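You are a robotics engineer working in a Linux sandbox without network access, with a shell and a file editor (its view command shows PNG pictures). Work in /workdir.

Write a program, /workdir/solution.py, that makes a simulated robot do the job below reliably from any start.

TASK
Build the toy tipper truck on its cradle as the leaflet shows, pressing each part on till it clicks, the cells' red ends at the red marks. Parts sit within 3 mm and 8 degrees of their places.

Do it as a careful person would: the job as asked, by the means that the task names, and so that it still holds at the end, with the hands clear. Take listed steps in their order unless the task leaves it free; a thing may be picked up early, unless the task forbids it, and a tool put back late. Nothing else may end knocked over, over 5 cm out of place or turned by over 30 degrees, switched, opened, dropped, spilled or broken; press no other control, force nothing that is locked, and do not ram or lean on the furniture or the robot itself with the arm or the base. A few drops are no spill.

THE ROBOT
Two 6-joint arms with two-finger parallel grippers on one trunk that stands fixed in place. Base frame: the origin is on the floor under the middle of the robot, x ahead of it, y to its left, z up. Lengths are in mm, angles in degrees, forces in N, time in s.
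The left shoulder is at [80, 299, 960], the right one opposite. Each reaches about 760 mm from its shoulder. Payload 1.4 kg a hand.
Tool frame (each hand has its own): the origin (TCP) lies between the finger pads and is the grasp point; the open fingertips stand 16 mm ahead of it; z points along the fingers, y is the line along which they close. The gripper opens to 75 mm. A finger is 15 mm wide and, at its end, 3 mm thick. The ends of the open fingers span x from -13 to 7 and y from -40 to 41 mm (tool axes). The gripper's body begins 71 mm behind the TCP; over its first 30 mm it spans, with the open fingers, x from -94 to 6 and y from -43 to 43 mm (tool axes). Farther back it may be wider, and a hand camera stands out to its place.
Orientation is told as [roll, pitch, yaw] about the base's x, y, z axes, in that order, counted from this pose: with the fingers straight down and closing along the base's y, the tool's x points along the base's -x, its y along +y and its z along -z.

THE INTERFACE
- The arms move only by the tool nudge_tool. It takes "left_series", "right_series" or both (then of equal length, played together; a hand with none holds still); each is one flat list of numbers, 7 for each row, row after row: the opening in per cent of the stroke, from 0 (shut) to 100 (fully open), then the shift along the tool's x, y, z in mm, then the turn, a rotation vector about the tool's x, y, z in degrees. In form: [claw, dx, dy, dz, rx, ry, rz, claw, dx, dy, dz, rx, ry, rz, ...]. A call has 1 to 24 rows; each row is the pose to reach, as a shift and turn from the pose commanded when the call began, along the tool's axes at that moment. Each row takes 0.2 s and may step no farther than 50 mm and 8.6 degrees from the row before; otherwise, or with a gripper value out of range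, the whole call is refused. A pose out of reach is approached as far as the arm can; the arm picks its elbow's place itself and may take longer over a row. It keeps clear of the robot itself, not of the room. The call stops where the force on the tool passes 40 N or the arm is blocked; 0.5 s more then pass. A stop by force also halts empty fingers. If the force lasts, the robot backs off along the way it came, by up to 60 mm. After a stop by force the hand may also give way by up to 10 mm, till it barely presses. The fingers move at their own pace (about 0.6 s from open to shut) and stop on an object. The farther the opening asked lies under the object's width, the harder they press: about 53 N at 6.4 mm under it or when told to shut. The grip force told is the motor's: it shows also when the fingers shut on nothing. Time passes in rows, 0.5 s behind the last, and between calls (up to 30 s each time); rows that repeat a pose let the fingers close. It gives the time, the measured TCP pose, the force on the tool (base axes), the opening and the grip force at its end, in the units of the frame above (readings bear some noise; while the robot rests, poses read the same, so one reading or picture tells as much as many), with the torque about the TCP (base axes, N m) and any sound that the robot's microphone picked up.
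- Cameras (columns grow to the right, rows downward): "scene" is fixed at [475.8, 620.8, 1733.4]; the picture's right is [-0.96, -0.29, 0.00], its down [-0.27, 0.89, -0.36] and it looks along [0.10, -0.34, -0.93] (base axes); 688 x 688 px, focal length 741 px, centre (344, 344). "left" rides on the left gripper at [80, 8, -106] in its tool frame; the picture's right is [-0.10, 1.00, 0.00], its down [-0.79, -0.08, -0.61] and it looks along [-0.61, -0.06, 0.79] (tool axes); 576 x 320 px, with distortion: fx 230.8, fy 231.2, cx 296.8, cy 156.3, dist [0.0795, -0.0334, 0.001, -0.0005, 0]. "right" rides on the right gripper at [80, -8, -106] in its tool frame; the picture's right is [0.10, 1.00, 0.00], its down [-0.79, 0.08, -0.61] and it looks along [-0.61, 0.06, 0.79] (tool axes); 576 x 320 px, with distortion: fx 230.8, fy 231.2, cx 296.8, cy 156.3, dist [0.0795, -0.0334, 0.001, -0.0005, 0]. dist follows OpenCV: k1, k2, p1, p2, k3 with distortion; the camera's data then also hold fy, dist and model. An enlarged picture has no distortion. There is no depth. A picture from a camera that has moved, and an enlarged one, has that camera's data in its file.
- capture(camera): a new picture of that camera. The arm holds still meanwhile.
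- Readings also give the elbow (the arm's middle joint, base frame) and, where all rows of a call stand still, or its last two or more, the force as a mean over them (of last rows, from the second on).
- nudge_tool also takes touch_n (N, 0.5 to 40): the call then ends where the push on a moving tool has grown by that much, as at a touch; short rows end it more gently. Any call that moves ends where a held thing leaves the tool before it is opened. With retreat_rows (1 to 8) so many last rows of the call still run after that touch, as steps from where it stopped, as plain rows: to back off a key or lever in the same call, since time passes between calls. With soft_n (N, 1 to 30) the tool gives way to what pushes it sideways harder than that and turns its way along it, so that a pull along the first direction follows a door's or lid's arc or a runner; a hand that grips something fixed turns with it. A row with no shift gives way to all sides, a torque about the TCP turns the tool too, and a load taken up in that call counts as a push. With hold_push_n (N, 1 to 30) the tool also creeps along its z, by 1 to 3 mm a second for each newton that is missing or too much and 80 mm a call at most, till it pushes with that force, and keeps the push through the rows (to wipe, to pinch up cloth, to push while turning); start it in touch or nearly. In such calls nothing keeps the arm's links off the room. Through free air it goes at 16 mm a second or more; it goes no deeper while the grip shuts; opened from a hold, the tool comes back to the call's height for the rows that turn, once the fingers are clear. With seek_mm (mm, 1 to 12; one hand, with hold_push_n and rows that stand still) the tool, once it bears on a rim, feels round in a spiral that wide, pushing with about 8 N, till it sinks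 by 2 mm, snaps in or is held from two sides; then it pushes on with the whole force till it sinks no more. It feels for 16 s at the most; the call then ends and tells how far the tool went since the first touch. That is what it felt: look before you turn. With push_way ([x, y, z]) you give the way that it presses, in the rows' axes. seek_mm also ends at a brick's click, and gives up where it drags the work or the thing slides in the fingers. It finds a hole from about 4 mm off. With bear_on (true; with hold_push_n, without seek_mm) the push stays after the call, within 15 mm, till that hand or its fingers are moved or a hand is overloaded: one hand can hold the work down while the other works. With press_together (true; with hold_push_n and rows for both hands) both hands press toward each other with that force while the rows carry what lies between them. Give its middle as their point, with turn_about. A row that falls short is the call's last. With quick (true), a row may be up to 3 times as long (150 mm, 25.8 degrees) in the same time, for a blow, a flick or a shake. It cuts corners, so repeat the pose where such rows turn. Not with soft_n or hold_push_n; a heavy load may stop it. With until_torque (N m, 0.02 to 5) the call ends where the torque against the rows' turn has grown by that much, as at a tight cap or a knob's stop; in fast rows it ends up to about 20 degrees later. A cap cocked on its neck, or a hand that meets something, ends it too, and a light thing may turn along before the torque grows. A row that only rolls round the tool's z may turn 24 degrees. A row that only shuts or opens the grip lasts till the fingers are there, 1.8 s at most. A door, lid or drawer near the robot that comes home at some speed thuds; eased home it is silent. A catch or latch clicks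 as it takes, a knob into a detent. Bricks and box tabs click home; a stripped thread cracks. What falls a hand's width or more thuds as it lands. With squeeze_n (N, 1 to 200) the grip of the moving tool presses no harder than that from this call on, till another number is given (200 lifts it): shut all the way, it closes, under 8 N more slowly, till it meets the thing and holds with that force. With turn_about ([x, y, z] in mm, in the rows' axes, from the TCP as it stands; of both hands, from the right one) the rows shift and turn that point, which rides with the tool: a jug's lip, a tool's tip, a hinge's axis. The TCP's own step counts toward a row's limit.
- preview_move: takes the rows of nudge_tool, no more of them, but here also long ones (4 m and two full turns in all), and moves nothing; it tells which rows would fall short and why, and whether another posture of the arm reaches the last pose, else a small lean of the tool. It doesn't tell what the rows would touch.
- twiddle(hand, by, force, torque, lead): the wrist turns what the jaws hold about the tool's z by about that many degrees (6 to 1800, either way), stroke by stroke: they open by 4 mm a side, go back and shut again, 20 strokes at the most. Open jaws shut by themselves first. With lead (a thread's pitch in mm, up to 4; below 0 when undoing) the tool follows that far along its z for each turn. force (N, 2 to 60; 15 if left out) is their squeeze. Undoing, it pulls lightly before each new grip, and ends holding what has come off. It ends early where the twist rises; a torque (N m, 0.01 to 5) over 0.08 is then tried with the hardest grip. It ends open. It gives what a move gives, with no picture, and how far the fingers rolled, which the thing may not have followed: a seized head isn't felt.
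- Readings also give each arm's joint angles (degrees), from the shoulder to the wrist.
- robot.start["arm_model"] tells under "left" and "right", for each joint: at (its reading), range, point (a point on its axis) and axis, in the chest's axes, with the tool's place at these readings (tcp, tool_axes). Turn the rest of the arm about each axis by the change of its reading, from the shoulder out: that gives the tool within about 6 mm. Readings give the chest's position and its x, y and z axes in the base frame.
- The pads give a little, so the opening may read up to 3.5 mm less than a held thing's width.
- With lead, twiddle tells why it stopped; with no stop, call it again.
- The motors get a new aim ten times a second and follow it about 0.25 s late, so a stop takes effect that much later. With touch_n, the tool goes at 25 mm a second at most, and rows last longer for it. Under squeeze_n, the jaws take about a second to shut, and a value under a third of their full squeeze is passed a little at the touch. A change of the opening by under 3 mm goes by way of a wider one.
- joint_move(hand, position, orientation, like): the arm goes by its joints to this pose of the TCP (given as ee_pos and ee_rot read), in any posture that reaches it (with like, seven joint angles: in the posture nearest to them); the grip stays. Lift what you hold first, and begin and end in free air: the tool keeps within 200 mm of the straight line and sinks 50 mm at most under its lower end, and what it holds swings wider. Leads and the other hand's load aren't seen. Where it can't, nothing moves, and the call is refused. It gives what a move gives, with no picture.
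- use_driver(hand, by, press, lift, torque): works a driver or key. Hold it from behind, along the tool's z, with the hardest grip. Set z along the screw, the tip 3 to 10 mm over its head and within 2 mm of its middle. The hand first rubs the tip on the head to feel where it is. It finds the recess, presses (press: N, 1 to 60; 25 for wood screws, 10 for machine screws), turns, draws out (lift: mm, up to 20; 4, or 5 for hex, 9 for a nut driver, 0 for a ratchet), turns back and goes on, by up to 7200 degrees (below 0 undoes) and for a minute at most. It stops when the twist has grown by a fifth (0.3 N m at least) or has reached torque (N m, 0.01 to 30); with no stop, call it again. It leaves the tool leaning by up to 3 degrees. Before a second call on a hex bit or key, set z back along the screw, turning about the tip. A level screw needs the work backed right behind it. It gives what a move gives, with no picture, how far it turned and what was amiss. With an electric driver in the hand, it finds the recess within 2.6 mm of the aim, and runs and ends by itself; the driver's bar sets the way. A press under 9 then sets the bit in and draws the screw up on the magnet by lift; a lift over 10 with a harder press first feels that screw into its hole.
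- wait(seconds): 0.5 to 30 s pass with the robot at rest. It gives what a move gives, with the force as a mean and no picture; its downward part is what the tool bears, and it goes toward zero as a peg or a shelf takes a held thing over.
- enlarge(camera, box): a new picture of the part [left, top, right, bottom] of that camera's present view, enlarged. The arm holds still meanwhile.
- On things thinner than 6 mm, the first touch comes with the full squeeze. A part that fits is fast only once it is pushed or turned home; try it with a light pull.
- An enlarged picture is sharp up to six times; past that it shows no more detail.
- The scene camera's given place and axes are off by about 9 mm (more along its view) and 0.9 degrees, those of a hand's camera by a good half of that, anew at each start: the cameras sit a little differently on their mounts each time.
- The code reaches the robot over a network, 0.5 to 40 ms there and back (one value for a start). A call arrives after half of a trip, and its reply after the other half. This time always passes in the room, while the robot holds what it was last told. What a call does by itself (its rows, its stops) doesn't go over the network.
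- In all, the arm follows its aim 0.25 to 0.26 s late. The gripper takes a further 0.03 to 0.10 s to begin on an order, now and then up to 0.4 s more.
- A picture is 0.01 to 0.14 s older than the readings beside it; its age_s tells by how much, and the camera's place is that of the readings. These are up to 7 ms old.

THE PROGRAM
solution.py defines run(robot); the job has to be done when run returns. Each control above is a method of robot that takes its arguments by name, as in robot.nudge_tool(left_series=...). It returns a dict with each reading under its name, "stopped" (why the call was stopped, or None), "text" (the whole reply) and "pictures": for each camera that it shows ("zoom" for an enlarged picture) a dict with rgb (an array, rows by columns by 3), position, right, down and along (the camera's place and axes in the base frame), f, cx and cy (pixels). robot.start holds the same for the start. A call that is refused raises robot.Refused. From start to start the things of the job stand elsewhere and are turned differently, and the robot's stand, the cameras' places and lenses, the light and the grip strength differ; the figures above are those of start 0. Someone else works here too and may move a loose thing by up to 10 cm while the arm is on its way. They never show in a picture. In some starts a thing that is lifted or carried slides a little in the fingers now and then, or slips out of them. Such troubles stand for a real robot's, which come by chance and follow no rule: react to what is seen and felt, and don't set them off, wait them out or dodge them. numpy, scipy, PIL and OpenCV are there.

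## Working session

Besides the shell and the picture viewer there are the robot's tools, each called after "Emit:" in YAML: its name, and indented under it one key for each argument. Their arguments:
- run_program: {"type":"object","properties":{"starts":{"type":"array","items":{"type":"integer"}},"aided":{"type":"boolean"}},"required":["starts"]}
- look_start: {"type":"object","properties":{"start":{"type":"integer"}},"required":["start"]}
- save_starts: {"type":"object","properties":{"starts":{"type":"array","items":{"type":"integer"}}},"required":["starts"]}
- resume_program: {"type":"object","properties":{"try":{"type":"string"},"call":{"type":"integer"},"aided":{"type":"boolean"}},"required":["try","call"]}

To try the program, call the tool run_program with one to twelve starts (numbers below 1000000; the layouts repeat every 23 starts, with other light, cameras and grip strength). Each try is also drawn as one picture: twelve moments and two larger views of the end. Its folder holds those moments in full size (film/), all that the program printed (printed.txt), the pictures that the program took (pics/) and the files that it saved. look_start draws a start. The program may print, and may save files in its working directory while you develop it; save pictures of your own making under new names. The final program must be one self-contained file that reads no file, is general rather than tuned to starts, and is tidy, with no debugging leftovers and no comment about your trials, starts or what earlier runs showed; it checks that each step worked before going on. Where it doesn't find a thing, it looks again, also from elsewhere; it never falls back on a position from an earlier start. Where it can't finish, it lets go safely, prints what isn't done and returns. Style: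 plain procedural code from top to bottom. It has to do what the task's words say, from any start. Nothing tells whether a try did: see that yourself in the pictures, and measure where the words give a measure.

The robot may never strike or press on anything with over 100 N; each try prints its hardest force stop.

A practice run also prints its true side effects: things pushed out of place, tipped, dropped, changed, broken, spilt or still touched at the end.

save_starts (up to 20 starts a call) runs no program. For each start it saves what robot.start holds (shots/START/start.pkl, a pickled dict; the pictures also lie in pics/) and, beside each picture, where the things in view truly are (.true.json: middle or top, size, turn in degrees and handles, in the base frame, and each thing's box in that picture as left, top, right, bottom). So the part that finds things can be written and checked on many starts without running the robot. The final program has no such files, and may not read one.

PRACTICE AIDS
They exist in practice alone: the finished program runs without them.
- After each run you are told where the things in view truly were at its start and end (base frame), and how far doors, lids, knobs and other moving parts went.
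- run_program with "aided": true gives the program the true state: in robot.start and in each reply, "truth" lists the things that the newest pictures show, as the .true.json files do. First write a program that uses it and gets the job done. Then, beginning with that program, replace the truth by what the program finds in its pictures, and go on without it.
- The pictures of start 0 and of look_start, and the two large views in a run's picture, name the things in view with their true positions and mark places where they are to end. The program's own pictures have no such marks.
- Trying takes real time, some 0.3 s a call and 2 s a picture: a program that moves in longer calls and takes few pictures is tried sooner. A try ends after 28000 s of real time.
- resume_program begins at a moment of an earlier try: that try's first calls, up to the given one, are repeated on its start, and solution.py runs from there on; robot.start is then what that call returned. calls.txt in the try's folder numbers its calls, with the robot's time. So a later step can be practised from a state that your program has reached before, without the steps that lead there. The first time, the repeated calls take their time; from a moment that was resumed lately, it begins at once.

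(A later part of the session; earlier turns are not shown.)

```bash
cd /workdir; cat src/6_plan.py
```

```text
# ---------------------------------------------------------------- keeping clear

TIP, ROOT = finger_solids(0)[:2]
FINGER_SKIN = np.vstack([skin([TIP, np.maximum(ROOT, [6, -99, -99])], 3), skin([ROOT], 7),
                         skin(carriage_solids(0)[:1], 14)])
BODY_SKIN = skin([BODY, box(-80, -10, -35, 35, -200, -120)], 16)
CAMERA_SKIN = skin([box(-13, 13, -13, 13, -27, 0)], 7)
TABLE = np.array([(0, 0, 1, 0)])
LEAFLET = np.array([(0, -0.866, 0.5, 54), (1, 0, 0, -225)])  # it leans behind one plane and ends at the other


def hand_skin(job, width):
    finger = FINGER_SKIN + [0, width / 2, 0]
    return np.vstack([finger, finger * [1, -1, 1], BODY_SKIN, apply(job.eye, CAMERA_SKIN)])


def clearance(tools, points, things, most=20, fixed=(TABLE, LEAFLET)):
    """For each tool pose, how far points that ride on the tool keep from table, leaflet and things."""
    least = np.full(len(tools), float(most))
    for planes in fixed:
        local = planes @ tools
        least = np.minimum(least, ((local[..., :3] @ points.T).min(2) + local[..., 3]).max(1))
    for thing in things:
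        form = KINDS[thing.name].form
        middle = (form.corners.min(0) + form.corners.max(0)) / 2
        radius = length(form.corners - middle).max() + most
        poses = inv(thing.pose) @ tools
        centres = apply(inv(poses), [middle])[:, 0]
        pose, point = np.nonzero((centres ** 2).sum(1)[:, None] - 2 * centres @ points.T + (points ** 2).sum(1) < radius ** 2)
        local = np.einsum("nij,nj->ni", poses[pose, :3, :3], points[point]) + poses[pose, :3, 3]
        np.minimum.at(least, pose, distance(local, form, most))
    return least


def raised(job, joints, height):
    """Joint angles that have the tool higher, and leaning more if they must."""
    for lean in (0, 6, 12, 20, 30):
        tool = tool_pose(job, joints)
        axis = np.cross(tool[:3, 3] - shoulder(job), [0, 0, 1])
        goal = shift(*tool[:3, 3] + [0, 0, height]) @ from_six(np.r_[0, 0, 0, lean * axis / length(axis)]) @ shift(*-tool[:3, 3]) @ tool
        higher, room = reach(job, goal, joints)
        if room > 1 and higher[2] > min(joints[2] - 2, BENT + 6):
            return higher
    return joints - [0, height / 9, 0, 0, 0, 0]


def travel(job, goal):
    """Go to joint angles, by as low a way as keeps the hand and what it holds clear of everything."""
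    points = hand_skin(job, job.width)
    if job.held:
        points = np.vstack([points, apply(job.in_hand, KINDS[job.held.name].skin)])
    heights = (0, 30, 60, 100, 150)
    ups, downs = ([raised(job, joints, h) if h else joints for h in heights] for joints in (job.joints, goal))
    ways = []
    for up, down in sorted(np.ndindex(5, 5), key=sum):
        corners = [job.joints, ups[up], downs[down], goal]
        legs = [np.linspace(a, b, int(length((b - a) * [10, 9, 7, 4, 4, 2]) / 18) + 2)[1:]
                for a, b in zip(corners, corners[1:]) if abs(a - b).max() > 0.01]
        tools = tool_pose(job, np.vstack([job.joints] + legs))
        clear = clearance(tools, points, others(job, job.held))
        wanted = np.minimum(16, np.minimum(*(clear[k] - 3 + 0.2 * length((tools - tools[k])[:, :3, 3]) for k in (0, -1))))
        ways.append(((clear - wanted).min(), legs))
        if ways[-1][0] >= 0:
            break
    for leg in max(ways, key=lambda way: way[0])[1]:
        follow(job, np.vstack([leg[1:-1:2], leg[-1]]))
    jump(job, job.joints)


def approach(job, goal, offset):
    """Travel to a tool pose shifted by an offset, or by as much of it as the arm reaches."""
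    travel(job, line(job, shift(*offset) @ goal, goal, None, 2)[0])


def hover(job, anchor, azimuth, tilt):
    """Travel to a hand pose, or to one as much nearer to the shoulder and as much turned away from it
    as the joints need to keep well off their ends."""
    toward, aslant = shoulder(job) - anchor, wrap(bearing(job, anchor) - azimuth)
    goals = np.array([hand_pose(anchor + nearer * toward, azimuth + share * aslant, tilt)
                      for share in (0, 0.25, 0.5, 1) for nearer in np.arange(0, 0.2, 0.02)])
    travel(job, joints_for(job, goals[reach(job, goals)[1].clip(max=20).argmax()]))


def hand_pose(anchor, azimuth, tilt, roll=0):
    """The tool pose that has the fingertips' lower corner at the anchor. The fingers lean from straight down
    by tilt toward the azimuth, and that plane is rolled about the azimuth's line."""
    return shift(*anchor) @ turn(z=azimuth) @ turn(x=roll) @ turn(y=180 - tilt) @ shift(-6.5, 0, -16)


def grips(name, far=False):
    """Ways to hold a kind of thing: the tool's poses in its frame, the widths between the pads and demerits.
    With far, also those that reach farthest and serve only to fetch it nearer."""
    def ways(width, anchors, azimuths, tilts, best, twist=0, roll=0, demerit=0.0):
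        return [(turn(z=azimuth) @ hand_pose((-back, side, height), twist, tilt, roll), width,
                 demerit + abs(tilt - best) / 25 + (twist + roll) / 20 + k / 5)
                for k, (back, side, height) in enumerate(anchors) for azimuth in azimuths for tilt in tilts]

    if name == "chassis":
        found = (ways(54, [(50, 0, 8)], [180], range(10, 55, 4), 24)
                 + ways(54, [(10, 0, 6)], [0], range(0, 49, 4), 20, demerit=1))
    elif name == "axle":
        found = ways(30, [(6, 0, 8.5)], [0, 180], range(20, 53, 4), 28)
    elif name == "gearbox":
        found = (ways(26, [(-1, 0, 12.5), (3, 0, 12.5)], [180], range(0, 57, 4), 36)
                 + ways(26, [(6, 0, 12.5)], [0], range(0, 49, 4), 20))
    elif name == "cell":
        found = ways(14, [(5, 0, -3.5)], [0, 180], range(-12, 49, 4), 24)
    elif name == "cover":
        found = ways(54, [(6, 0, 9)], [0, 180], range(10, 59, 4), 30)
    elif name == "wheel":
        found = (ways(44, [(4, 0, -5), (0, 0, -5), (-3, 0, -5)], [90, -90], range(16, 53, 4), 30)
                 + ways(44, [(-5.5, 0, -5), (-7.5, 0, -5)], [-90], range(40, 55, 2), 40, demerit=0.6))
    elif name == "cab":
        found = (ways(52, [(4, 0, 30)], [180, 0], range(10, 67, 4), 34)
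                 + ways(52, [(16, 0, 30)], [180], range(50, 67, 2), 34))
    elif name == "bed":
        found = ways(58, [(0, 0, 14), (20, 0, 16), (40, 0, 22)], [180], range(10, 63, 4), 34)
        found += far * ways(3, [(39, 27.5, 33)], [180], range(40, 69, 2), 40, demerit=1)
        for twist in far * (0, 6, 12, 18, 24):
            found += ways(3, [(6, twist / 7 - 59.5, 33)], [90], range(40, 69, 2), 40, twist=twist, demerit=1)
    else:
        found = ways(16, [(3, 0, 4)], range(-45, 46, 15), range(12, 53, 4), 28)
        for roll, back, height in far * ((0, 3, 6), (0, 0, 7.5), (12, 0, 7.5), (18, 0, 7.5), (24, 0, 7.5), (29, 0, 8)):
            found += ways(16, [(back, 0, height)], [-0.8 * roll], np.arange(50, 59, 0.5), 28, roll=roll, demerit=1 - back / 5)
    return [np.array(column) for column in zip(*found)]


def grips_all_round(name, pose):
    """Ways to hold a thing that lies anyhow, told as by grips: from all sides that have the fingers point down."""
    spins = range(-60, 91, 30) if on_end(name, pose) else [0]
    found = []
    for axis, width, place in HANDLES[name]:
        for spin, sense, depth in product(spins, (0, 180), (5, 1) if name in AXES else (5, 1, -3.5)):
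            handle = spun(name, spin) @ shift(*place) @ turn(z=sense + 90 * (axis == 0))
            ways = (handle @ turn(y=angle) @ shift(z=depth - 16) for angle in range(0, 360, 3))
            found += [(way, width, (5 - depth) / 6 + abs(spin) / 200) for way in ways
                      if -0.68 < -(pose @ way)[2, 0] < 0.82 and (pose @ way)[2, 2] < -0.56]
    return [np.array(column) for column in zip(*found)]


def squared(grip):
    """A grip as it is once the pads have turned flat faces square to themselves."""
    pad, across = apply(grip, [3, 0, 10]), grip[:3, 1]
    return shift(*pad) @ from_six(np.r_[0, 0, 0, np.degrees(np.cross(across, across.round()))]) @ shift(*-pad) @ grip


def rate(job, thing, tools, widths, spare, way=DOWN, force=0):
    """A mark in mm for how well the hand can hold a thing at these tool poses, having come along a way."""
    joints, room = reach(job, tools)
    for k in np.flatnonzero(room > 0) if force else ():
        pushing = joints[k] + push_lead(job, joints[k], force * way)
        room[k] = min(room[k], (pushing - job.arm.limits[0]).min(), (job.arm.limits[1] - pushing).min())
    before, room_before = reach(job, shift(*-18 * way) @ tools, joints)
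    elbow = np.minimum(joints, before)[:, 2] + min(job.errors[2], 0)
    marks = np.min([room, room_before + 3, 0.5 + (elbow - BENT) / 10, (elbow - BENT + 6) / 2], 0).clip(max=8)
    for width in set(widths):
        points = hand_skin(job, min(width + spare, STROKE))
        for back in (0, 14):
            some = np.flatnonzero((widths == width) & (marks > -4))
            clear = clearance(shift(*-back * way) @ tools[some], points, others(job, thing), 8)
            marks[some] = np.minimum(marks[some], clear)
    return marks


def rate_swing(job, thing, poses):
    """A mark for grips that meet a flat face askew: the thing swings square as the fingers close."""
    swings = np.array([pose @ inv(squared(pose)) for pose in poses])
    angles = length(to_six(swings)[:, 3:])
    free = clearance(thing.pose @ swings, KINDS[thing.name].skin, others(job, thing), 20, []) - 14
    return np.where((angles > 1) & (thing.name not in AXES), np.minimum(free, 3 - angles / 16), 8)


def merit(*marks):
    """One figure for several marks: the least counts most, and little is gained past 3 mm."""
    return np.minimum(np.min(np.broadcast_arrays(*marks), 0), 3) + 0.05 * sum(marks)


def seat_pose(seat, offset=np.eye(4)):
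    """Where a part is to be; an offset is taken about its origin, along the axes of what it sits on."""
    return seat.on.pose @ shift(*seat.place) @ offset @ seat.turned


def rate_seats(job, thing, seats, poses, widths):
    """A mark for each seat and each grip."""
    return np.array([rate(job, thing, seat_pose(seat) @ poses, widths, 3, seat.way, seat.most) - seat.demerit
                     for seat in seats])


def table_room(job, tools, widths):
    """How far the hand keeps from the table at tool poses."""
    return clearance(tools, hand_skin(job, min(widths.max() + 12, STROKE)), [], 8, [TABLE])


def resting_places(job, thing, lie):
    """Free places to set a thing down in a lie, and their demerits: spots on the table where parts lay,
    and the holders of its kind."""
    known = [other for other in job.things if other.name in PARTS and other.home is not None]
    spots = [middle_of(new_thing(other.name, other.home))[:2] for other in known if not KINDS[other.name].rest]
    spots.sort(key=lambda spot: length(spot - shoulder(job)[:2]))
    places = [shift(*spot) @ turn(z=angle) @ lying(thing.name, lie) for spot in spots[:4] for angle in range(0, 360, 12)]
    held = KINDS[thing.name].rest and lie == UPRIGHT
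    holders = [other.home @ turn(z=angle) for other in known if held and other.name == thing.name for angle in (0, 180)]
    demerits = np.r_[np.full(len(places), 2.0 * bool(held)), np.zeros(len(holders))]
    places = np.array(places + holders)
    obstacles = [other for other in others(job, thing) if other.name != "holder"]
    free = clearance(places, KINDS[thing.name].skin, obstacles, 12, [LEAFLET])
    return places[free >= free.max() - 3], demerits[free >= free.max() - 3]


def onward(job, thing, seats, lie):
    """The grips that take a thing on from a lie, as grips tells them, and marks for them where they lead:
    at a seat, or on the table in a better lie."""
    if lie == UPRIGHT:
        poses, widths, demerits = grips(thing.name)
        return poses, widths, demerits, rate_seats(job, thing, seats, poses, widths).max(0)
    poses, widths, demerits = grips_all_round(thing.name, lying(thing.name, lie))
    marks = np.max([table_room(job, lying(thing.name, better) @ poses, widths)
                    for better in better_lies(thing.name, lie)], 0)
    return poses, widths, demerits, np.minimum(marks, table_room(job, lying(thing.name, lie) @ poses, widths))


def staging(job, thing, seats, lie, poses, widths):
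    """For each of these grips, the merit and the pose of the best place to set the thing down in a lie,
    from where it can be taken on."""
    next_poses, next_widths, demerits, marks = onward(job, thing, seats, lie)
    places, drawbacks = resting_places(job, thing, lie)
    again = np.max([merit(rate(job, thing, places @ next_poses[k], next_widths[[k] * len(places)], 12), marks[k])
                    - demerits[k] for k in np.argsort(demerits - merit(marks))[:4]], 0) - drawbacks
    places, again = (values[np.argsort(-again)[:480 // len(poses)]] for values in (places, again))
    merits = np.array([again + merit(rate(job, thing, places @ pose, np.full(len(places), width), 12))
                       for pose, width in zip(poses, widths)])
    return merits.max(1), places[merits.argmax(1)]


def out_of_reach(job, thing):
    """Whether it is the beacon, standing so far off that only the fingertips get to it."""
    far = length((thing.pose[:3, 3] - shoulder(job))[:2]) > 640
    return far and thing.name == "beacon" and lie_of(thing) == UPRIGHT


def choose_grip(job, thing, seats):
    """The best grip for a thing where it lies, and its width. Unless it serves at a seat, also the lie
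    in which it is to set the thing down first."""
    lie, spare = lie_of(thing), 14 if thing.name == "cover" else 8  # a touch on its rim would tip the cover over
    here = np.array([-99])
    if lie == UPRIGHT:
        poses, widths, demerits, seated = onward(job, thing, seats, lie)
        here = rate(job, thing, thing.pose @ poses, widths, spare)
        direct = merit(here, seated) - demerits
        best = direct.argmax()
        good = thing.taken or direct[best] > (merit(8, seated) - demerits).max() - 2
        if good and here[best] > 0.5 and seated[best] > min(0.5, seated.max() - 1):
            return poses[best], widths[best], None
        poses, widths, demerits = grips(thing.name, far=True)
        here = np.minimum(rate(job, thing, thing.pose @ poses, widths, spare), rate_swing(job, thing, poses))
        if out_of_reach(job, thing) and here.max() > -2:
            return poses[(merit(here) - demerits).argmax()], widths[0], lie
    if here.max() < 1.5:
        more = grips_all_round(thing.name, thing.pose)
        marks = rate(job, None, thing.pose @ more[0], more[1], spare)
        if lie != UPRIGHT or marks.max() > here.max() + 0.7:
            (poses, widths, demerits), here = more, marks
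    for aim in better_lies(thing.name, lie) + [lie]:
        marks = np.minimum(here, table_room(job, lying(thing.name, aim) @ poses, widths))
        if marks.max() > (-5 if aim == lie else 1):
            some = np.flatnonzero(marks > min(marks.max() - 0.7, 3))
            some = some[np.argsort(demerits[some], kind="stable")][:48]
            some = some[::len(some) // 12 + 1]
            later = staging(job, thing, seats, aim, poses[some], widths[some])[0]
            best = some[(merit(here[some]) - 0.5 * demerits[some] + later).argmax()]
            if aim == lie or later.max() > 1.5:
                return poses[best], widths[best], aim
    raise Trouble(f"the hand can't get at the {thing.name}")
```

```bash
cd /workdir; cat src/7_survey.py
```

```text
# ---------------------------------------------------------------- finding the things on the table

TABLE_HEIGHTS = (750, 800, 700, 850, 650)
WORK_AREA = np.mgrid[-380:351:4, -260:81:4, 0:1].reshape(3, -1).T
WIDE_AREA = np.mgrid[-400:421:3, -290:141:3, 0:1].reshape(3, -1).T
PLAINEST_FIRST = ("cell", "bed", "cab", "cover", "beacon", "axle", "chassis", "wheel", "gearbox")
FOLDED_OUTWARD = np.array([-67.0, 4, 97, 79, 90, 0])


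def new_thing(name, pose=None):
    """A thing of the job. Without a pose it counts as lost till it is found."""
    return SimpleNamespace(name=name, pose=pose, home=pose, lost=pose is None, fitted=False, taken=False,
                           sought=False)


def balance_colours(job, view, camera):
    spots = np.array([spot for _, spot in KINDS["cradle"].spots])
    shown = spots[in_sight(view, spots, [view.hand])]
    if len(shown):
        job.balance[camera] = CRADLE_COLOUR / np.median(view.rgb[cells_of(view, project(view, shown))], 0).clip(60)


def find_cradle(job):
    """Find the cradle with the scene camera, which faces the leaflet. Make its frame the one that places
    are told in, and choose the arm."""
    view = make_view(job.robot.capture(camera="scene")["pictures"]["scene"])
    places = np.mgrid[150:900:5, -1000:1001:5, 0:1].reshape(3, -1).T
    places = places[length(abs(places[:, :2]) - abs(job.arm.points[0, :2])) < 780]
    found = (pose for height in TABLE_HEIGHTS
             for score, pose in detect_upright(view, "cradle", places + [0, 0, height], 1) if score > 1.12)
    pose, job.scene = next(found, None), view.pose
    if pose is None:
        raise Trouble("the cradle doesn't show")
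    if apply(inv(pose), view.pose[:3, 3])[1] > 0:
        pose = pose @ turn(z=180)
    use_arm(job, "left" if pose[1, 3] > 0 else "right")
    take_readings(job, job.robot.wait(seconds=0.5))
    view = look(job, corners([new_thing("cradle", pose)], 40), "scene")
    sight = apply(inv(pose), view.pose[:3, 3])
    spread = np.diag([3.0, 3, 0, 0, 0, 2])
    spread[:3, 2] = 25 * sight / length(sight)
    job.base = inv(fit([(KINDS["cradle"].form, view)], pose, spread[:, [0, 1, 2, 5]]).pose)
    job.scene = view.pose = job.base @ view.pose
    view.hand = (view.hand[0], tool_pose(job))
    balance_colours(job, view, "scene")
    job.things[0].pose, job.things[0].lost, job.things[0].fitted = np.eye(4), False, True
    jump(job, job.joints)


def ways_round(name, pose):
    """An upright pose, and those turned about the thing's middle that it may be mistaken for."""
    middle = shift(*KINDS[name].middle)
    angles = dict(cover=(0, 90), cab=(0, 90, 180, 270), wheel=(0,)).get(name, range(0, KINDS[name].period, 180))
    return [pose @ middle @ turn(z=angle) @ inv(middle) for angle in angles]


def best_way_round(view, name, pose, spread):
    """Fit a thing as it is thought to lie and turned round: the best score of edges and colours, and that pose."""
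    fits = [fit([(KINDS[name].form, view)], way, spread) for way in ways_round(name, pose)]
    score, pose = best_apart([(f.share + colour_share(view, KINDS[name], f.pose), f.pose) for f in fits])[0]
    return score, right_way_round(view, pose) if name == "wheel" else pose


def facing_out(job, name, pose):
    """A pose, spun to suit the arm if it is that of a round thing whose axis stands upright."""
    if not on_end(name, pose):
        return pose
    x, y, _ = pose[:3, HANDLES[name][0][0]]
    return pose @ spun(name, (bearing(job, pose[:3, 3]) + 90 - np.degrees(np.arctan2(y, x))) * pose[2, AXES[name]].round())


def note_pose(job, thing, pose):
    """Take a thing as found. Where it is found first is its home."""
    thing.pose, thing.lost = facing_out(job, thing.name, pose), False
    if thing.home is None:
        thing.home = thing.pose.copy()


def spot(job, view, camera, thing):
    """Look for a lost thing in a view of the table, and make sure of it in a closer one."""
    places = WORK_AREA + [0, 0, KINDS[thing.name].rest]
    for other in (other for other in others(job) if other.name != "holder"):
        local, size = apply(inv(other.pose), places), KINDS[other.name]
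        places = places[((local < size.low - 6) | (local > size.high + 6))[:, :2].any(1)]
    best, found = 1.0, None
    for _, pose in detect_upright(block(job, view, []), thing.name, places, 3):
        close = look(job, corners([new_thing(thing.name, pose)], 20), camera)
        score, pose = best_way_round(close, thing.name, pose, (2, 2, 0, 0, 0, 3 * (KINDS[thing.name].period > 1)))
        best, found = (score, pose) if score > best else (best, found)
        if best > 1.2:
            break
    if found is not None:
        note_pose(job, thing, found)


def spot_lost(job, camera="scene"):
    view = look(job, WORK_AREA, camera)
    for thing in sorted((t for t in job.things if t.lost), key=lambda t: PLAINEST_FIRST.index(t.name)):
        spot(job, view, camera, thing)


def step_aside(job):
    travel(job, FOLDED_OUTWARD)


def survey(job):
    """Find the lost things: with the scene camera, and failing that with the hand's, from several places."""
    step_aside(job)
    spot_lost(job)
    for anchor, azimuth, tilt in (((30, -190, 130), 110, 5), ((-110, -130, 130), 150, 25), ((200, -130, 130), 90, 0)):
        if any(thing.lost for thing in job.things):
            hover(job, anchor, azimuth, tilt)
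            spot_lost(job, job.side)


def note_table(job, thing):
    """Keep a picture of the table with a thing blotted out, to tell later where that thing has got to."""
    step_aside(job)
    view = look(job, WIDE_AREA, "scene")
    job.before = view.rgb.astype(np.float32)
    if not thing.lost:
        cv2.fillConvexPoly(job.before, cv2.convexHull(project(view, corners([thing])).astype(np.int32)), (-99,) * 3)


def changes(job, view):
    """Masks of the largest patches in which a view differs from the picture that was kept."""
    gain = np.median((view.rgb + 1.0) / (job.before.clip(0) + 1))
    difference = abs(cv2.GaussianBlur(view.rgb - gain * job.before, (0, 0), 1)).max(2)
    mask = cv2.morphologyEx(np.uint8(difference > 9 + 3 * np.median(difference)), cv2.MORPH_OPEN, np.ones((3, 3)))
    count, labels = cv2.connectedComponents(cv2.dilate(mask, np.ones((13, 13))))
    patches = [mask * (labels == label) for label in range(1, count)]
    return sorted((patch for patch in patches if patch.sum() > 30), key=lambda patch: -int(patch.sum()))[:4]


def look_at_change(job, view, patch):
    """A close view of a patch of change, with no edges but those in it."""
    pixels = np.argwhere(patch)[:, ::-1]
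    rays = np.c_[(np.vstack([pixels.min(0) - 10, pixels.max(0) + 10]) - view.centre) / view.f, np.ones(2)]
    close = look(job, apply(view.pose, 1000 * rays), "scene")
    scale = close.f / view.f
    mask = cv2.warpAffine(patch, np.c_[scale * np.eye(2), close.centre - scale * (view.centre - 0.5)], close.size)
    close.maps["change"] = mask > 0
    inside = cv2.dilate(mask, np.ones((int(6 * scale),) * 2))[cells_of(close, close.places)] > 0
    set_edges(close, close.places[inside], close.angles[inside], close.strengths[inside])
    return close


def relief(job):
    """A function that tells how high the known things reach at places on the table."""
    def cells(points):
        return tuple(np.moveaxis(points[..., :2] / 2 + 350, -1, 0).astype(int).clip(0, 699))

    tops = np.zeros((700, 700))
    for other in others(job):
        points = apply(other.pose, skin(KINDS[other.name].form.solids, 1.5))
        np.maximum.at(tops, cells(points), points[:, 2])
    return lambda points: tops[cells(points)]


def come_to_rest(ground, body, places):
    """Places for the middle of a body of points, each brought to the height at which it rests on the ground."""
    return np.c_[places[:, :2], (ground(places[:, None] + 0.85 * body) - body[:, 2]).max(1)]


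def fallen_poses(view, name, ground):
    """Turns that a fallen thing may have, each with the places near a change where it would rest on the ground."""
    floor = WIDE_AREA + ground(WIDE_AREA)[:, None] * [0, 0, 1]
    area = WIDE_AREA[np.any([shows(view, "change", floor + [0, 0, height]) for height in (7, 16, 28, 44)], 0)]
    leaning = dict(cell=[(0, y) for y in range(-24, 25, 12)], wheel=[(x, 0) for x in range(0, 91, 15)])
    points = np.random.default_rng(0).permutation(KINDS[name].skin)[:200]
    for lie in leaning.get(name, [UPRIGHT] + LIES.get(name, [])):
        for angle in range(0, 1 if on_end(name, turn(*lie)) else 360, 12):
            turned = turn(z=angle) @ turn(*lie) @ shift(*-KINDS[name].middle)
            yield turned, come_to_rest(ground, apply(turned, points), area)


def likely_poses(thing, seats, ground):
    """Where a lost thing is apt to be: in a seat, or straight under the place where it was last."""
    poses = [shift(*-2 * seat.way) @ seat_pose(seat) for seat in seats]
    if thing.pose is not None:
        middle = middle_of(thing)
        place = come_to_rest(ground, apply(thing.pose, KINDS[thing.name].skin) - middle, middle[None])[0]
        poses.append(shift(*place - middle) @ thing.pose)
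    return poses


def fit_fallen(job, view, name, pose, ground, spread):
    """The score and the pose of a fit that lets a thing lean. What nearly lies flat on the table is made to,
    and what leans on nothing or lies in the leaflet scores less."""
    sort = KINDS[name]
    axes = np.diag(np.array(freedom(name, 0, 7), float))
    axes[:3, :3] = pose[:3, :3].T * spread
    result = fit([(sort.form, view)], pose, axes[:, axes.any(0)], pose @ shift(*sort.middle))
    score = result.share * result.count / (result.count + 50) + 0.6 * colour_share(view, fallen(name), result.pose)
    thing = new_thing(name, result.pose)
    flat, middle = lying(name, lie_of(thing)), middle_of(thing)
    flat = turn(z=heading(thing.pose @ inv(flat))) @ flat
    floor = ground(middle + 0.7 * apply(flat, sort.skin)).max()
    height = floor + apply(flat, sort.middle)[2]
    score -= 0.3 * (clearance(thing.pose[None], sort.skin, [], 0, [LEAFLET])[0] < -24)
    if floor < 8 and length(gap(thing.pose, flat)[3:]) < 9 and abs(height - middle[2]) < 10:
        sight = view.pose[:3, 3] - middle
        x, y, _ = middle + sight * (height - middle[2]) / sight[2]
        return score + 0.06, shift(x, y, floor) @ flat
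    return score - 0.25 * (clearance(thing.pose[None], sort.skin, others(job), 6, [LEAFLET])[0] > 5), thing.pose


def spot_fallen(job, view, thing, ground, poses):
    """Scored poses, from the best down, for a thing that lies about at one of these in a view of a change."""
    poses = [pose for pose in poses if shows(view, "change", apply(pose, KINDS[thing.name].skin)).mean() > 0.1]
    return sorted((fit_fallen(job, view, thing.name, pose, ground, (3, 3, 1.5)) for pose in poses),
                  key=lambda result: -result[0])


def look_over(job, points):
    """Go to where the hand's camera sees the most of these points, and give its view from there."""
    middle = points.mean(0)
    ways = np.array(list(product((55, 85, 115), (-40, 0, 40), (-30, 0, 30), (-15, 5, 25, 45))))
    tools = np.array([shift(*middle) @ turn(z=bearing(job, middle) + aside) @ hand_pose((ahead, 0, height), 0, tilt)
                      for height, aside, ahead, tilt in ways])
    marks = rate(job, None, tools, np.full(len(tools), STROKE), 0).clip(max=4) - length(ways - [55, 0, 0, 15]) / 300
    view = make_view(job.robot.start["pictures"][job.side])
    for k in np.flatnonzero(marks > 0):
        view.pose, view.hand = tools[k] @ job.eye, (hand_shape(STROKE), tools[k])
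        marks[k] += 3 * len(in_sight(view, points, block(job, view, []).blockers)) / len(points)
    jaws(job, STROKE)
    travel(job, joints_for(job, tools[marks.argmax()]))
    locate_hand(job, look(job, corners(truck(job))))
    view = look(job, np.vstack([points + way for way in 20 * np.vstack([np.eye(3), -np.eye(3)])]))
    view.maps["change"] = np.ones(view.rgb.shape[:2], bool)
    return view


def make_sure(job, close, thing, ground, guesses):
    """The best score and pose for a thing by both cameras, once the scene camera has made its guesses."""
    view = look_over(job, np.vstack([apply(pose, KINDS[thing.name].skin[::5]) for _, pose in guesses[:8]]))
    more = detect(view, fallen(thing.name), fallen_poses(close, thing.name, ground), 8, 0.3)
    results = []
    for score, pose in guesses[:8] + spot_fallen(job, close, thing, ground, more)[:6]:
        second, seen = fit_fallen(job, view, thing.name, pose, ground, (4, 4, 4))
        results.append((score + second, seen, view) if second > 0.6 else (score + 0.6, pose, close))
    score, pose, view = max(results, key=lambda result: result[0])
    return score, right_way_round(view, pose) if thing.name == "wheel" else pose


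def seek(job, thing, seats):
    """Find a thing that fell or was moved: among what has changed on the table, or else anywhere."""
    step_aside(job)
    view, ground, finds = look(job, WIDE_AREA, "scene"), relief(job), []
    for patch in changes(job, view):
        close = look_at_change(job, view, patch)
        if len(close.places) > 30:
            poses = detect(close, fallen(thing.name), fallen_poses(close, thing.name, ground), 10, 0.3)
            guesses = spot_fallen(job, close, thing, ground, poses + likely_poses(thing, seats, ground))
            finds += [(close, guesses)] * bool(guesses and guesses[0][0] > 0.55)
    best, found = 1.3, None
    for close, guesses in sorted(finds, key=lambda find: -find[1][0][0]):
        if best < 1.75:
            score, pose = make_sure(job, close, thing, ground, guesses)
            best, found = (score, pose) if score > best else (best, found)
    if found is None:
        return survey(job)
    note_pose(job, thing, found)
    thing.sought = True


def find_hand(job):
    """Learn how the hand truly stands by looking at the cradle from several sides."""
    job.errors, job.doubt, seen = np.zeros(18), first_doubt(job), 0
    for anchor, azimuth, tilt in (((40, -80, 150), 115, 15), ((40, -30, 100), 75, 40),
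                                  ((0, -10, 110), 110, 25), ((-15, -5, 110), 180, 35)):
        hover(job, anchor, azimuth, tilt)
        view = look(job, corners(truck(job), 10 if seen else 60))
        if locate_hand(job, view):
            if not seen and len(truck(job)) == 1:
                balance_colours(job, view, job.side)
            seen += 1
    if seen < 2:
        raise Trouble("the hand's camera doesn't see the cradle")
```

```bash
cd /workdir; cat src/8_job.py src/9_run.py
```

```text
# ---------------------------------------------------------------- handling the parts

TRIES = 48
BAD_MARK = -2.5
FORCES = (3, 6, 10, 14, 19)
ASIDE = np.array([(0, 0), (1.2, 0), (-1.2, 0), (0, 1.2), (0, -1.2), (2.5, 0), (-2.5, 0)])


def seat(on, place, depth, angle=0, spin=0, way=DOWN, tight=0, most=19, entry=((np.eye(4), (0, 0, 0)),)):
    """depth: how far the part goes in along its way; tight: how much of that it goes only when pressed;
    most: the greatest force; entry: the offsets from the seat that the part passes, and the forces there."""
    return SimpleNamespace(on=on, place=place, depth=depth, turned=turn(y=spin, z=angle), way=np.array(way, float),
                           tight=tight, most=most, entry=entry, demerit=abs(spin) / 12 * (abs(spin) > 10))


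def seats_for(job, thing):
    """The free seats for a part, as the leaflet shows them. A wheel keeps to the side that it stood ready for,
    and the seats of a side are filled in such an order that no wheel hides the hardest one."""
    name, on = thing.name, {part.name: part for part in truck(job)}
    chassis = on.get("chassis")
    low_end_first = [(shift(-3, 0, 4) @ turn(y=8), (0, 0, -1)), (shift(1, 0, 3) @ turn(y=8), (2, 0, -2)),
                     (shift(1, 0, 3) @ turn(y=8), (5, 0, -2)), (np.eye(4), (4, 0, -3))]
    toward = shoulder(job)[:2] / length(shoulder(job)[:2])
    a_little_low = [(shift(z=1.8 * min(toward[1], 0)), (0, 0, 0))]  # the hand rises as it sets off toward the shoulder
    seats = dict(
        chassis=[seat(on["cradle"], (0, 0, 40), 7, most=6)],
        axle=[seat(chassis, (60, 0, 3), 10, angle, entry=[(shift(0.7), (0, 0, 0))]) for angle in (0, 180)],
        gearbox=[seat(chassis, (-62, 0, 3), 10)],
        cell=[seat(chassis, (10.5, y, 16), 7, angle, entry=low_end_first) for y, angle in ((-10.6, 0), (10.6, 180))],
        cover=[seat(chassis, (10.5, 0, 7), 10, angle, entry=[(shift(0.7), (0, 0, 0))]) for angle in (0, 180)],
        wheel=[seat(chassis, (x, -37, 10), 10, 0, spin, (0, 1, 0), tight=8, most=14)
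               for x in (60, -62) for spin in (0, 14, 24)]
        + [seat(chassis, (x, 37, 10), 10, 180, spin, (0, -1, 0), tight=8, most=10, entry=a_little_low)
           for x in (-62, 60) for spin in (0, -2, -4, -10, -20)],
        cab=[seat(chassis, (66, 0, 18), 7)],
        bed=[seat(chassis, (-30, 0, 28), 7)],
        beacon=[seat(on.get("cab"), (-5, 0, 50), 6, bearing(job, np.zeros(3)))])[name]
    seats = [s for s in seats if all(length((seat_pose(s) - t.pose)[:3, 3]) > 5 for t in truck(job) if t.name == name)]
    if name != "wheel":
        return seats
    seats = [s for s in seats if s.place == next(other.place for other in seats if other.way @ s.way > 0)]
    ready = thing.home if thing.taken else thing.pose
    return [s for s in seats if ready is not None and s.way @ ready[:3, 1] > 0] or seats


def seat_under(thing, seats):
    """The seat that a part lies in, but for the last push."""
    for seat in seats:
        off = gap(seat_pose(seat), thing.pose)
        if thing.name in AXES:
            axis = AXES[thing.name]
            off[3:] = np.degrees(seat_pose(seat)[:3, axis] - thing.pose[:3, axis])
        along, angle = (2, 2.5) if thing.name == "chassis" else (max(seat.tight, 4.5), 9)
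        if length(np.cross(off[:3], seat.way)) < 2.5 and abs(off[:3] @ seat.way) < along and length(off[3:]) < angle:
            return seat
    return None


def find(job, thing):
    """The pose at which the hand's camera sees a loose thing. In the robot's plans the thing keeps its height,
    which is known better than the hand's. For what the truck hides, the scene camera's word is taken."""
    view = look(job, corners([thing], 14))
    lean = min(0.8 + 0.5 * np.degrees(length(turn(*lie_of(thing))[2, :3] - thing.pose[2, :3])), 4)
    yaw = 4 * (not on_end(thing.name, thing.pose))
    doubtful = lie_of(thing) == UPRIGHT and thing.name not in AXES and (thing.sought or not thing.taken)
    result, *turned = (locate(job, view, thing, (6, 6, 2.5, lean, lean, yaw), shift(*middle_of(thing)), pose)
                       for pose in (ways_round(thing.name, thing.pose) if doubtful else [thing.pose]))
    result = max([result] + [other for other in turned if other.share > result.share + 0.1], key=lambda r: r.share)
    if result.share * min(result.count / 50, 1) < (0.25 if thing.name in ("chassis", "gearbox") else 0.33):
        if (thing.sought or result.count < 15) and locate_hand(job, look(job, corners(truck(job)))):
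            return thing.pose
        thing.lost = True
        raise Trouble(f"the {thing.name} isn't where it was")
    seen = right_way_round(view, result.pose) if thing.name == "wheel" else result.pose
    thing.pose = shift(z=middle_of(thing)[2] - apply(seen, KINDS[thing.name].middle)[2]) @ seen
    return seen


def opening_for(job, thing, tool, width, spare):
    """An opening that is wider than a thing by so much, or by less where the fingers have no room."""
    while spare > 6 and clearance(tool[None], hand_skin(job, width + spare), others(job, thing))[0] < 1.5:
        spare -= 2
    return min(width + spare, STROKE)


def grasp(job, thing, grip, width, squeeze):
    """Close the fingers on a thing. Gives False where it lies so far off that the grip has to be chosen anew."""
    planned = thing.pose @ grip
    height = corners([thing])[:, 2].max() - apply(planned, [6.5, 0, 16])[2]
    jaws(job, opening_for(job, thing, planned, width, 24 if width < 6 else 16))
    travel(job, raised(job, joints_for(job, planned), height + 22))
    goal = find(job, thing) @ grip
    if abs(gap(goal, planned)).max() > 12:
        return False
    follow(job, line(job, shift(z=height + 14) @ goal, goal, job.joints, 6)[:1])
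    allowed = 1.6 if thing.name == "beacon" else 2.6
    for _ in range(4):
        settle(job, goal, DOWN, 0.6 * allowed, 0.6 * allowed)
        planned, goal = goal, find(job, thing) @ grip
        if abs(gap(goal, planned)).max() > 12:
            raise Trouble(f"the {thing.name} was moved")
        if length(gap(goal, tool_pose(job))[:3]) < allowed:
            break
    jaws(job, 0, squeeze_n=squeeze)
    thing.sought = False
    if not width - 4 < job.width < width + 3 or job.width < 0.6:
        raise Trouble(f"the fingers didn't close on the {thing.name}")
    if not thing.taken and length((thing.pose - thing.home)[:3, 3]) < 12:
        thing.home = thing.pose.copy()
    off = from_six(to_six(inv(tool_pose(job)) @ goal) * [1, 0, 1, 0, 1, 0])
    job.in_hand = off @ inv(grip if thing.name in AXES else squared(grip))
    job.held, job.held_width, thing.taken = thing, job.width, True
    return True


def look_at_held(job):
    job.held.pose = tool_pose(job) @ job.in_hand
    locate_held(job, look(job, corners([job.held], 8)))


def rise(job):
    follow(job, [raised(job, job.joints, height) for height in (10, 20, 30, 40)])


def let_go(job, spare):
    """Ease off, open the fingers by up to so much, and lift the hand away."""
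    opening = opening_for(job, job.held, tool_pose(job), job.width, spare)
    send(job, [job.joints])
    job.held = None
    jaws(job, opening)
    rise(job)


def press(job, goal, lead, force):
    joints = joints_for(job, goal, job.joints)
    send(job, [joints + lead + push_lead(job, joints, np.array(force, float))], touching=True)


def go_in(job, start, goal, lead):
    send(job, line(job, start, goal, job.joints, 4) + lead, touching=True)


def set_down(job, seats, lie):
    """Put the held thing down in a lie, at a free place from which it can be taken on."""
    thing = job.held
    place = staging(job, thing, seats, lie, *present_grip(job))[1][0]
    approach(job, place @ inv(job.in_hand), -27 * DOWN)
    with suppress(Trouble):
        look_at_held(job)
    goal = place @ inv(job.in_hand)
    lead = settle(job, shift(z=9) @ goal, DOWN, 1.2, 3.5)
    go_in(job, shift(z=9) @ goal, goal, lead)
    press(job, goal, lead, 2 * DOWN)
    thing.pose = place.copy()
    let_go(job, 14)


def draw_near(job):
    """Slide the held thing over the table toward the arm."""
    toward = (shoulder(job) - job.held.pose[:3, 3]) * [1, 1, 0]
    step = shift(*50 * toward / length(toward))
    job.held.pose = step @ job.held.pose
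    glide(job, shift(z=1.5) @ step @ tool_pose(job))
    let_go(job, 14)


def lift(job):
    """Lift the held thing. One that lies on the table is first drawn out from under what overhangs it."""
    points = np.vstack([hand_skin(job, job.width), apply(job.in_hand, KINDS[job.held.name].skin)])
    way = np.array([shift(z=height) for height in range(1, 48, 3)]) @ tool_pose(job)

    def room(step):
        return clearance(step @ way, points, others(job, job.held), 3, [LEAFLET]).min() - 0.03 * length(step[:3, 3])

    if corners([job.held])[:, 2].min() < 3 and room(shift()) < 2:
        steps = [shift(*far * turn(z=angle)[:3, 0]) for far in (5, 10, 16, 24) for angle in range(0, 360, 45)]
        glide(job, max([shift()] + steps, key=room) @ way[1])
    follow(job, [raised(job, job.joints, 25)])


def take(job, thing, seats):
    """Pick a loose thing up. Gives the lie to set it down in, where it can't go to a seat in this grip."""
    grip, width, lie = choose_grip(job, thing, seats)
    by_the_tips = lie and out_of_reach(job, thing)
    rod = thing.name == "wheel" and seat_under(thing, seats)
    if grasp(job, thing, grip, width, 6 if by_the_tips else 15 if lie and thing.name == "beacon" else 50):
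        if by_the_tips:
            return draw_near(job)
        if rod:
            withdraw(job, rod)
        lift(job)
        with suppress(Trouble):
            look_at_held(job)
    return lie


def present_grip(job):
    return inv(job.in_hand)[None], np.array([job.held_width])


def offer(job, seat, aside):
    """Bring the held part to just before its seat, by eye. Gives that tool pose and the lead that met it."""
    def before(distance):
        return shift(*aside - seat.way * (seat.depth + distance)) @ seat_pose(seat, seat.entry[0][0]) @ inv(job.in_hand)

    if length(gap(before(5), tool_pose(job))[:3]) > 16:
        approach(job, before(5), -7 * seat.way - 9 * DOWN)
        locate_truck(job, look(job, corners(truck(job))))
    lead = None
    for allowed in (0, 1.1, 1.4, 1.8, 99):
        near = corners([job.held], 8)
        view = look(job, np.vstack([near, apply(seat_pose(seat) @ inv(job.held.pose), near)]))
        locate_held(job, view)
        locate_truck(job, view)
        if rate_seats(job, job.held, [seat], *present_grip(job))[0, 0] < BAD_MARK:
            raise Trouble(f"the {job.held.name} lies badly in the fingers")
        miss = gap(before(5), tool_pose(job))
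        if length(np.cross(miss[:3], seat.way)) < allowed and length(miss[3:]) < 2 * allowed:
            break
        lead = settle(job, before(5), seat.way, 0.8, 3.5)
    return before(5), lead


def insert(job, seat, misses):
    """Put the held part in its seat. After misses it aims a little aside, mostly along the line of sight,
    where the eye judges worst. Gives the tool pose at which the part is home, and the lead of the commands."""
    sight = (seat_pose(seat) @ inv(job.in_hand) @ job.eye - seat_pose(seat))[:3, 3]
    across = np.cross(sight, seat.way) / length(np.cross(sight, seat.way))
    aside = ASIDE[misses] @ np.array([np.cross(seat.way, across), across])
    start, lead = offer(job, seat, aside)
    goals = [shift(*aside) @ seat_pose(seat, offset) @ inv(job.in_hand) for offset, _ in seat.entry]
    go_in(job, start, shift(*-seat.tight * seat.way) @ goals[0], lead)
    for goal, (_, force) in zip(goals, seat.entry):
        if any(force):
            press(job, goal, lead, force)
    return goals[-1], lead


def press_home(job, seat, goal, lead):
    """Press the held part on, harder and harder, till it clicks or proves to bear on something else.
    A wheel is pressed only as long as the hand keeps in line with the rod, lest it lift or drag the truck."""
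    lower = 0
    for force in FORCES:
        miss = gap(goal, tool_pose(job))[:3]
        left, astray = miss @ seat.way, length(np.cross(miss, seat.way))
        amiss = left > 2.5 or astray > 3.5 if seat.tight else left > seat.depth + 1
        if job.clicked or force > seat.most or (force > 6 and amiss):
            break
        lower += 0.7 * min(miss[2], 0) * bool(seat.tight)
        press(job, shift(*[0, 0, lower] - seat.way * max(left - 1.5, 0)) @ goal, lead, force * (seat.way + 0.1 * DOWN))


def how_far_out(job, seat):
    """How far the held part, as the picture shows it, stands off its seat."""
    view, hand = look(job, corners([job.held], 25)), shift(*tool_pose(job)[:3, 3])
    locate_held(job, view)
    seen = fit([(joined(truck(job)), block(job, view, truck(job)))], np.eye(4), (4, 4, 4, 1.2, 1.2, 1.2), hand)
    return length((job.held.pose - seen.pose @ seat_pose(seat))[:3, 3])


def withdraw(job, seat):
    """Draw the held part straight back till it is clear of a seat."""
    out = (seat_pose(seat) - tool_pose(job) @ job.in_hand)[:3, 3] @ seat.way
    glide(job, shift(*-seat.way * (seat.depth + 8 - out)) @ tool_pose(job))


def put_in(job, seat, misses):
    """Try once to seat the held part. It stays in the hand if it has missed."""
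    thing = job.held
    press_home(job, seat, *insert(job, seat, misses))
    if not job.clicked and how_far_out(job, seat) > (6 if seat.tight else 3):
        return withdraw(job, seat)
    thing.pose = seat_pose(seat)
    let_go(job, 10)
    if not job.clicked:
        review(job, thing)


def poke(job, thing, seat):
    """Press on the top of a part that lies in its seat, with the shut fingertips."""
    place = apply(thing.pose, dict(cab=(-15, 0, 50), bed=(0, 0, 9.4)).get(thing.name, (0, 0, KINDS[thing.name].high[2])))
    tools = np.array([hand_pose(place, azimuth, tilt) for azimuth in range(90, 181, 30) for tilt in range(20, 60, 10)])
    marks = rate(job, None, shift(z=4) @ tools, np.zeros(len(tools)), 0, DOWN, seat.most)
    goal = tools[(marks - 3 * length(tools[:, :2, 2])).argmax()]
    jaws(job, 0)
    approach(job, goal, -24 * DOWN)
    lead = settle(job, shift(z=7) @ goal, DOWN, 1.5, 3.5)
    go_in(job, shift(z=7) @ goal, goal, lead)
    for force in FORCES:
        if not job.clicked:
            press(job, goal, lead, force * DOWN)
    let_go(job, 0)


def squeeze_on(job, wheel, seat):
    """Press a wheel that sits on its rod home between the fingers, against the block that carries the rod.
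    One finger goes down outside the wheel, the other between that block and the wall on the other side."""
    carrier = min((part for part in truck(job) if part.name in ("axle", "gearbox")),
                  key=lambda part: length((part.pose - wheel.pose)[:3, 3]))
    inner, outer = 17.3, (carrier.pose - wheel.pose)[:3, 3] @ seat.way + 13
    opening = min(inner + outer, STROKE)
    poses, _, demerits = grips(carrier.name)
    tools = shift(*seat.way * (inner - opening / 2)) @ carrier.pose @ poses
    goal = tools[(merit(rate(job, None, tools, np.full(len(tools), opening), 0)) - demerits).argmax()]
    jaws(job, opening)
    approach(job, goal, -40 * DOWN)
    for height in (22, 0):
        locate_truck(job, look(job, corners(truck(job))))
        settle(job, shift(z=height) @ goal, DOWN, 1.2, 2)
    jaws(job, 0, squeeze_n=25)
    jaws(job, opening)
    rise(job)


def review(job, thing):
    """See how a part lies that was let go on the truck."""
    jaws(job, STROKE)
    locate_truck(job, look(job, corners(truck(job) + [thing])))
    result = locate(job, look(job, corners([thing], 15)), thing, freedom(thing.name, 3, 3))
    thing.pose, thing.lost = result.pose, result.share < 0.25


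def recover(job, seats):
    """After trouble: free the hand and lift it, and trust less in what is known of it."""
    job.doubt[:6, :6] += 0.2 ** 2 * np.eye(6)
    if job.clicked or not job.held:
        job.held, job.opening = None, min(job.width + 10, STROKE)
        send(job, [job.joints])
    for seat in seats:
        if job.held and length((seat_pose(seat) - tool_pose(job) @ job.in_hand)[:3, 3]) < seat.depth + 2:
            with suppress(Trouble):
                withdraw(job, seat)
    rise(job)
    jump(job, job.joints)


def persist(job, step, *arguments):
    """Do a step that needs only a free hand, anew after trouble."""
    for _ in range(3):
        try:
            return step(job, *arguments)
        except (Trouble, job.robot.Refused) as trouble:
            print(trouble)
            with suppress(Trouble):
                recover(job, [])
    return step(job, *arguments)


def mount(job, thing):
    """Fit one part to the truck: step by step as it lies, with as many tries as it takes, within reason."""
    job.clicked, lie, misses, troubles, troubled, pokes = False, None, 0, 0, False, 0
    persist(job, note_table, thing)
    for _ in range(TRIES):
        seats = seats_for(job, thing)
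        try:
            if troubled or (job.clicked and job.held):
                troubled = False
                recover(job, seats)
            elif job.clicked:
                seat = min(seats, key=lambda seat: length((seat_pose(seat) - thing.pose)[:3, 3]))
                thing.pose, thing.lost, thing.fitted = seat_pose(seat), False, True
            elif thing.lost:
                seek(job, thing, seats)
                if thing.lost:
                    break
            elif job.held:
                marks = rate_seats(job, thing, seats, *present_grip(job))[:, 0]
                if lie or marks.max() < BAD_MARK or misses >= len(ASIDE) or troubles > 2:
                    set_down(job, seats, lie or UPRIGHT)
                else:
                    put_in(job, seats[marks.argmax()], misses)
                    misses += 1
            elif seat_under(thing, seats) and thing.name == "chassis":
                thing.fitted = True
            elif seat_under(thing, seats) and pokes < 2:
                pokes += 1
                (squeeze_on if thing.name == "wheel" else poke)(job, thing, seat_under(thing, seats))
                if not job.clicked:
                    review(job, thing)
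            else:
                misses, troubles, pokes = 0, 0, 0
                lie = take(job, thing, seats)
        except (Trouble, job.robot.Refused) as trouble:
            print(f"{thing.name}: {trouble}")
            troubles, troubled = troubles + 1, True
        if thing.fitted:
            return
    raise Trouble(f"the {thing.name} can't be {'found' if thing.lost else 'fitted'}")


# ---------------------------------------------------------------- the job


def make_job(robot):
    """All that is known of the arm, the cameras and the things, as it stands at the start."""
    job = SimpleNamespace(robot=robot, base=np.eye(4), errors=np.zeros(18), doubt=np.zeros((18, 18)), opening=STROKE,
                          held=None, clicked=False, balance=dict(scene=1, left=1, right=1),
                          things=[new_thing(name) for name in ["cradle"] + PARTS])
    use_arm(job, "left")
    return job


def draw_back(job):
    for side, y in (("right", -250), ("left", 250)):
        take_readings(job, job.robot.joint_move(hand=side, position=[260, y, 1020], orientation=[0, 0, 0],
                                                like=job.robot.start[side + "_joint angles"]))
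    jump(job, job.joints)


def find_eye(job):
    for tilt in (40, 30, 50):
        hover(job, (20, -10, 150), 90, tilt)
        if calibrate_eye(job):
            return


def get_ready(job):
    """Take the hands out of the scene camera's way, find the things, and learn the hand's errors."""
    for step in (draw_back, find_cradle, step_aside, spot_lost, find_eye, find_hand):
        persist(job, step)
    if any(thing.lost for thing in job.things):
        persist(job, survey)
    job.things += [new_thing("holder", shift(*thing.pose[:2, 3])) for thing in others(job) if KINDS[thing.name].rest]


def build_truck(job):
    for name in PARTS:
        loose = [thing for thing in job.things if thing.name == name and not thing.fitted]
        if loose:
            mount(job, min(loose, key=lambda thing: np.inf if thing.lost else thing.pose[:2, 3] @ [1, 0.7]))


def leave(job):
    """Put down what the hand still holds, and take the hand away."""
    if job.held:
        seats = seats_for(job, job.held)
        recover(job, seats)
        if job.held:
            set_down(job, seats, lie_of(job.held))
    if truck(job):
        persist(job, step_aside)


def run(robot):
    job = make_job(robot)
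    for steps in ((get_ready, build_truck), (leave,)):
        try:
            for step in steps:
                step(job)
        except (Trouble, robot.Refused) as trouble:
            print(trouble)
    left = [thing.name for thing in job.things if thing.name in PARTS and not thing.fitted]
    print("Not fitted: " + ", ".join(left) if left else "The truck is built.")
```

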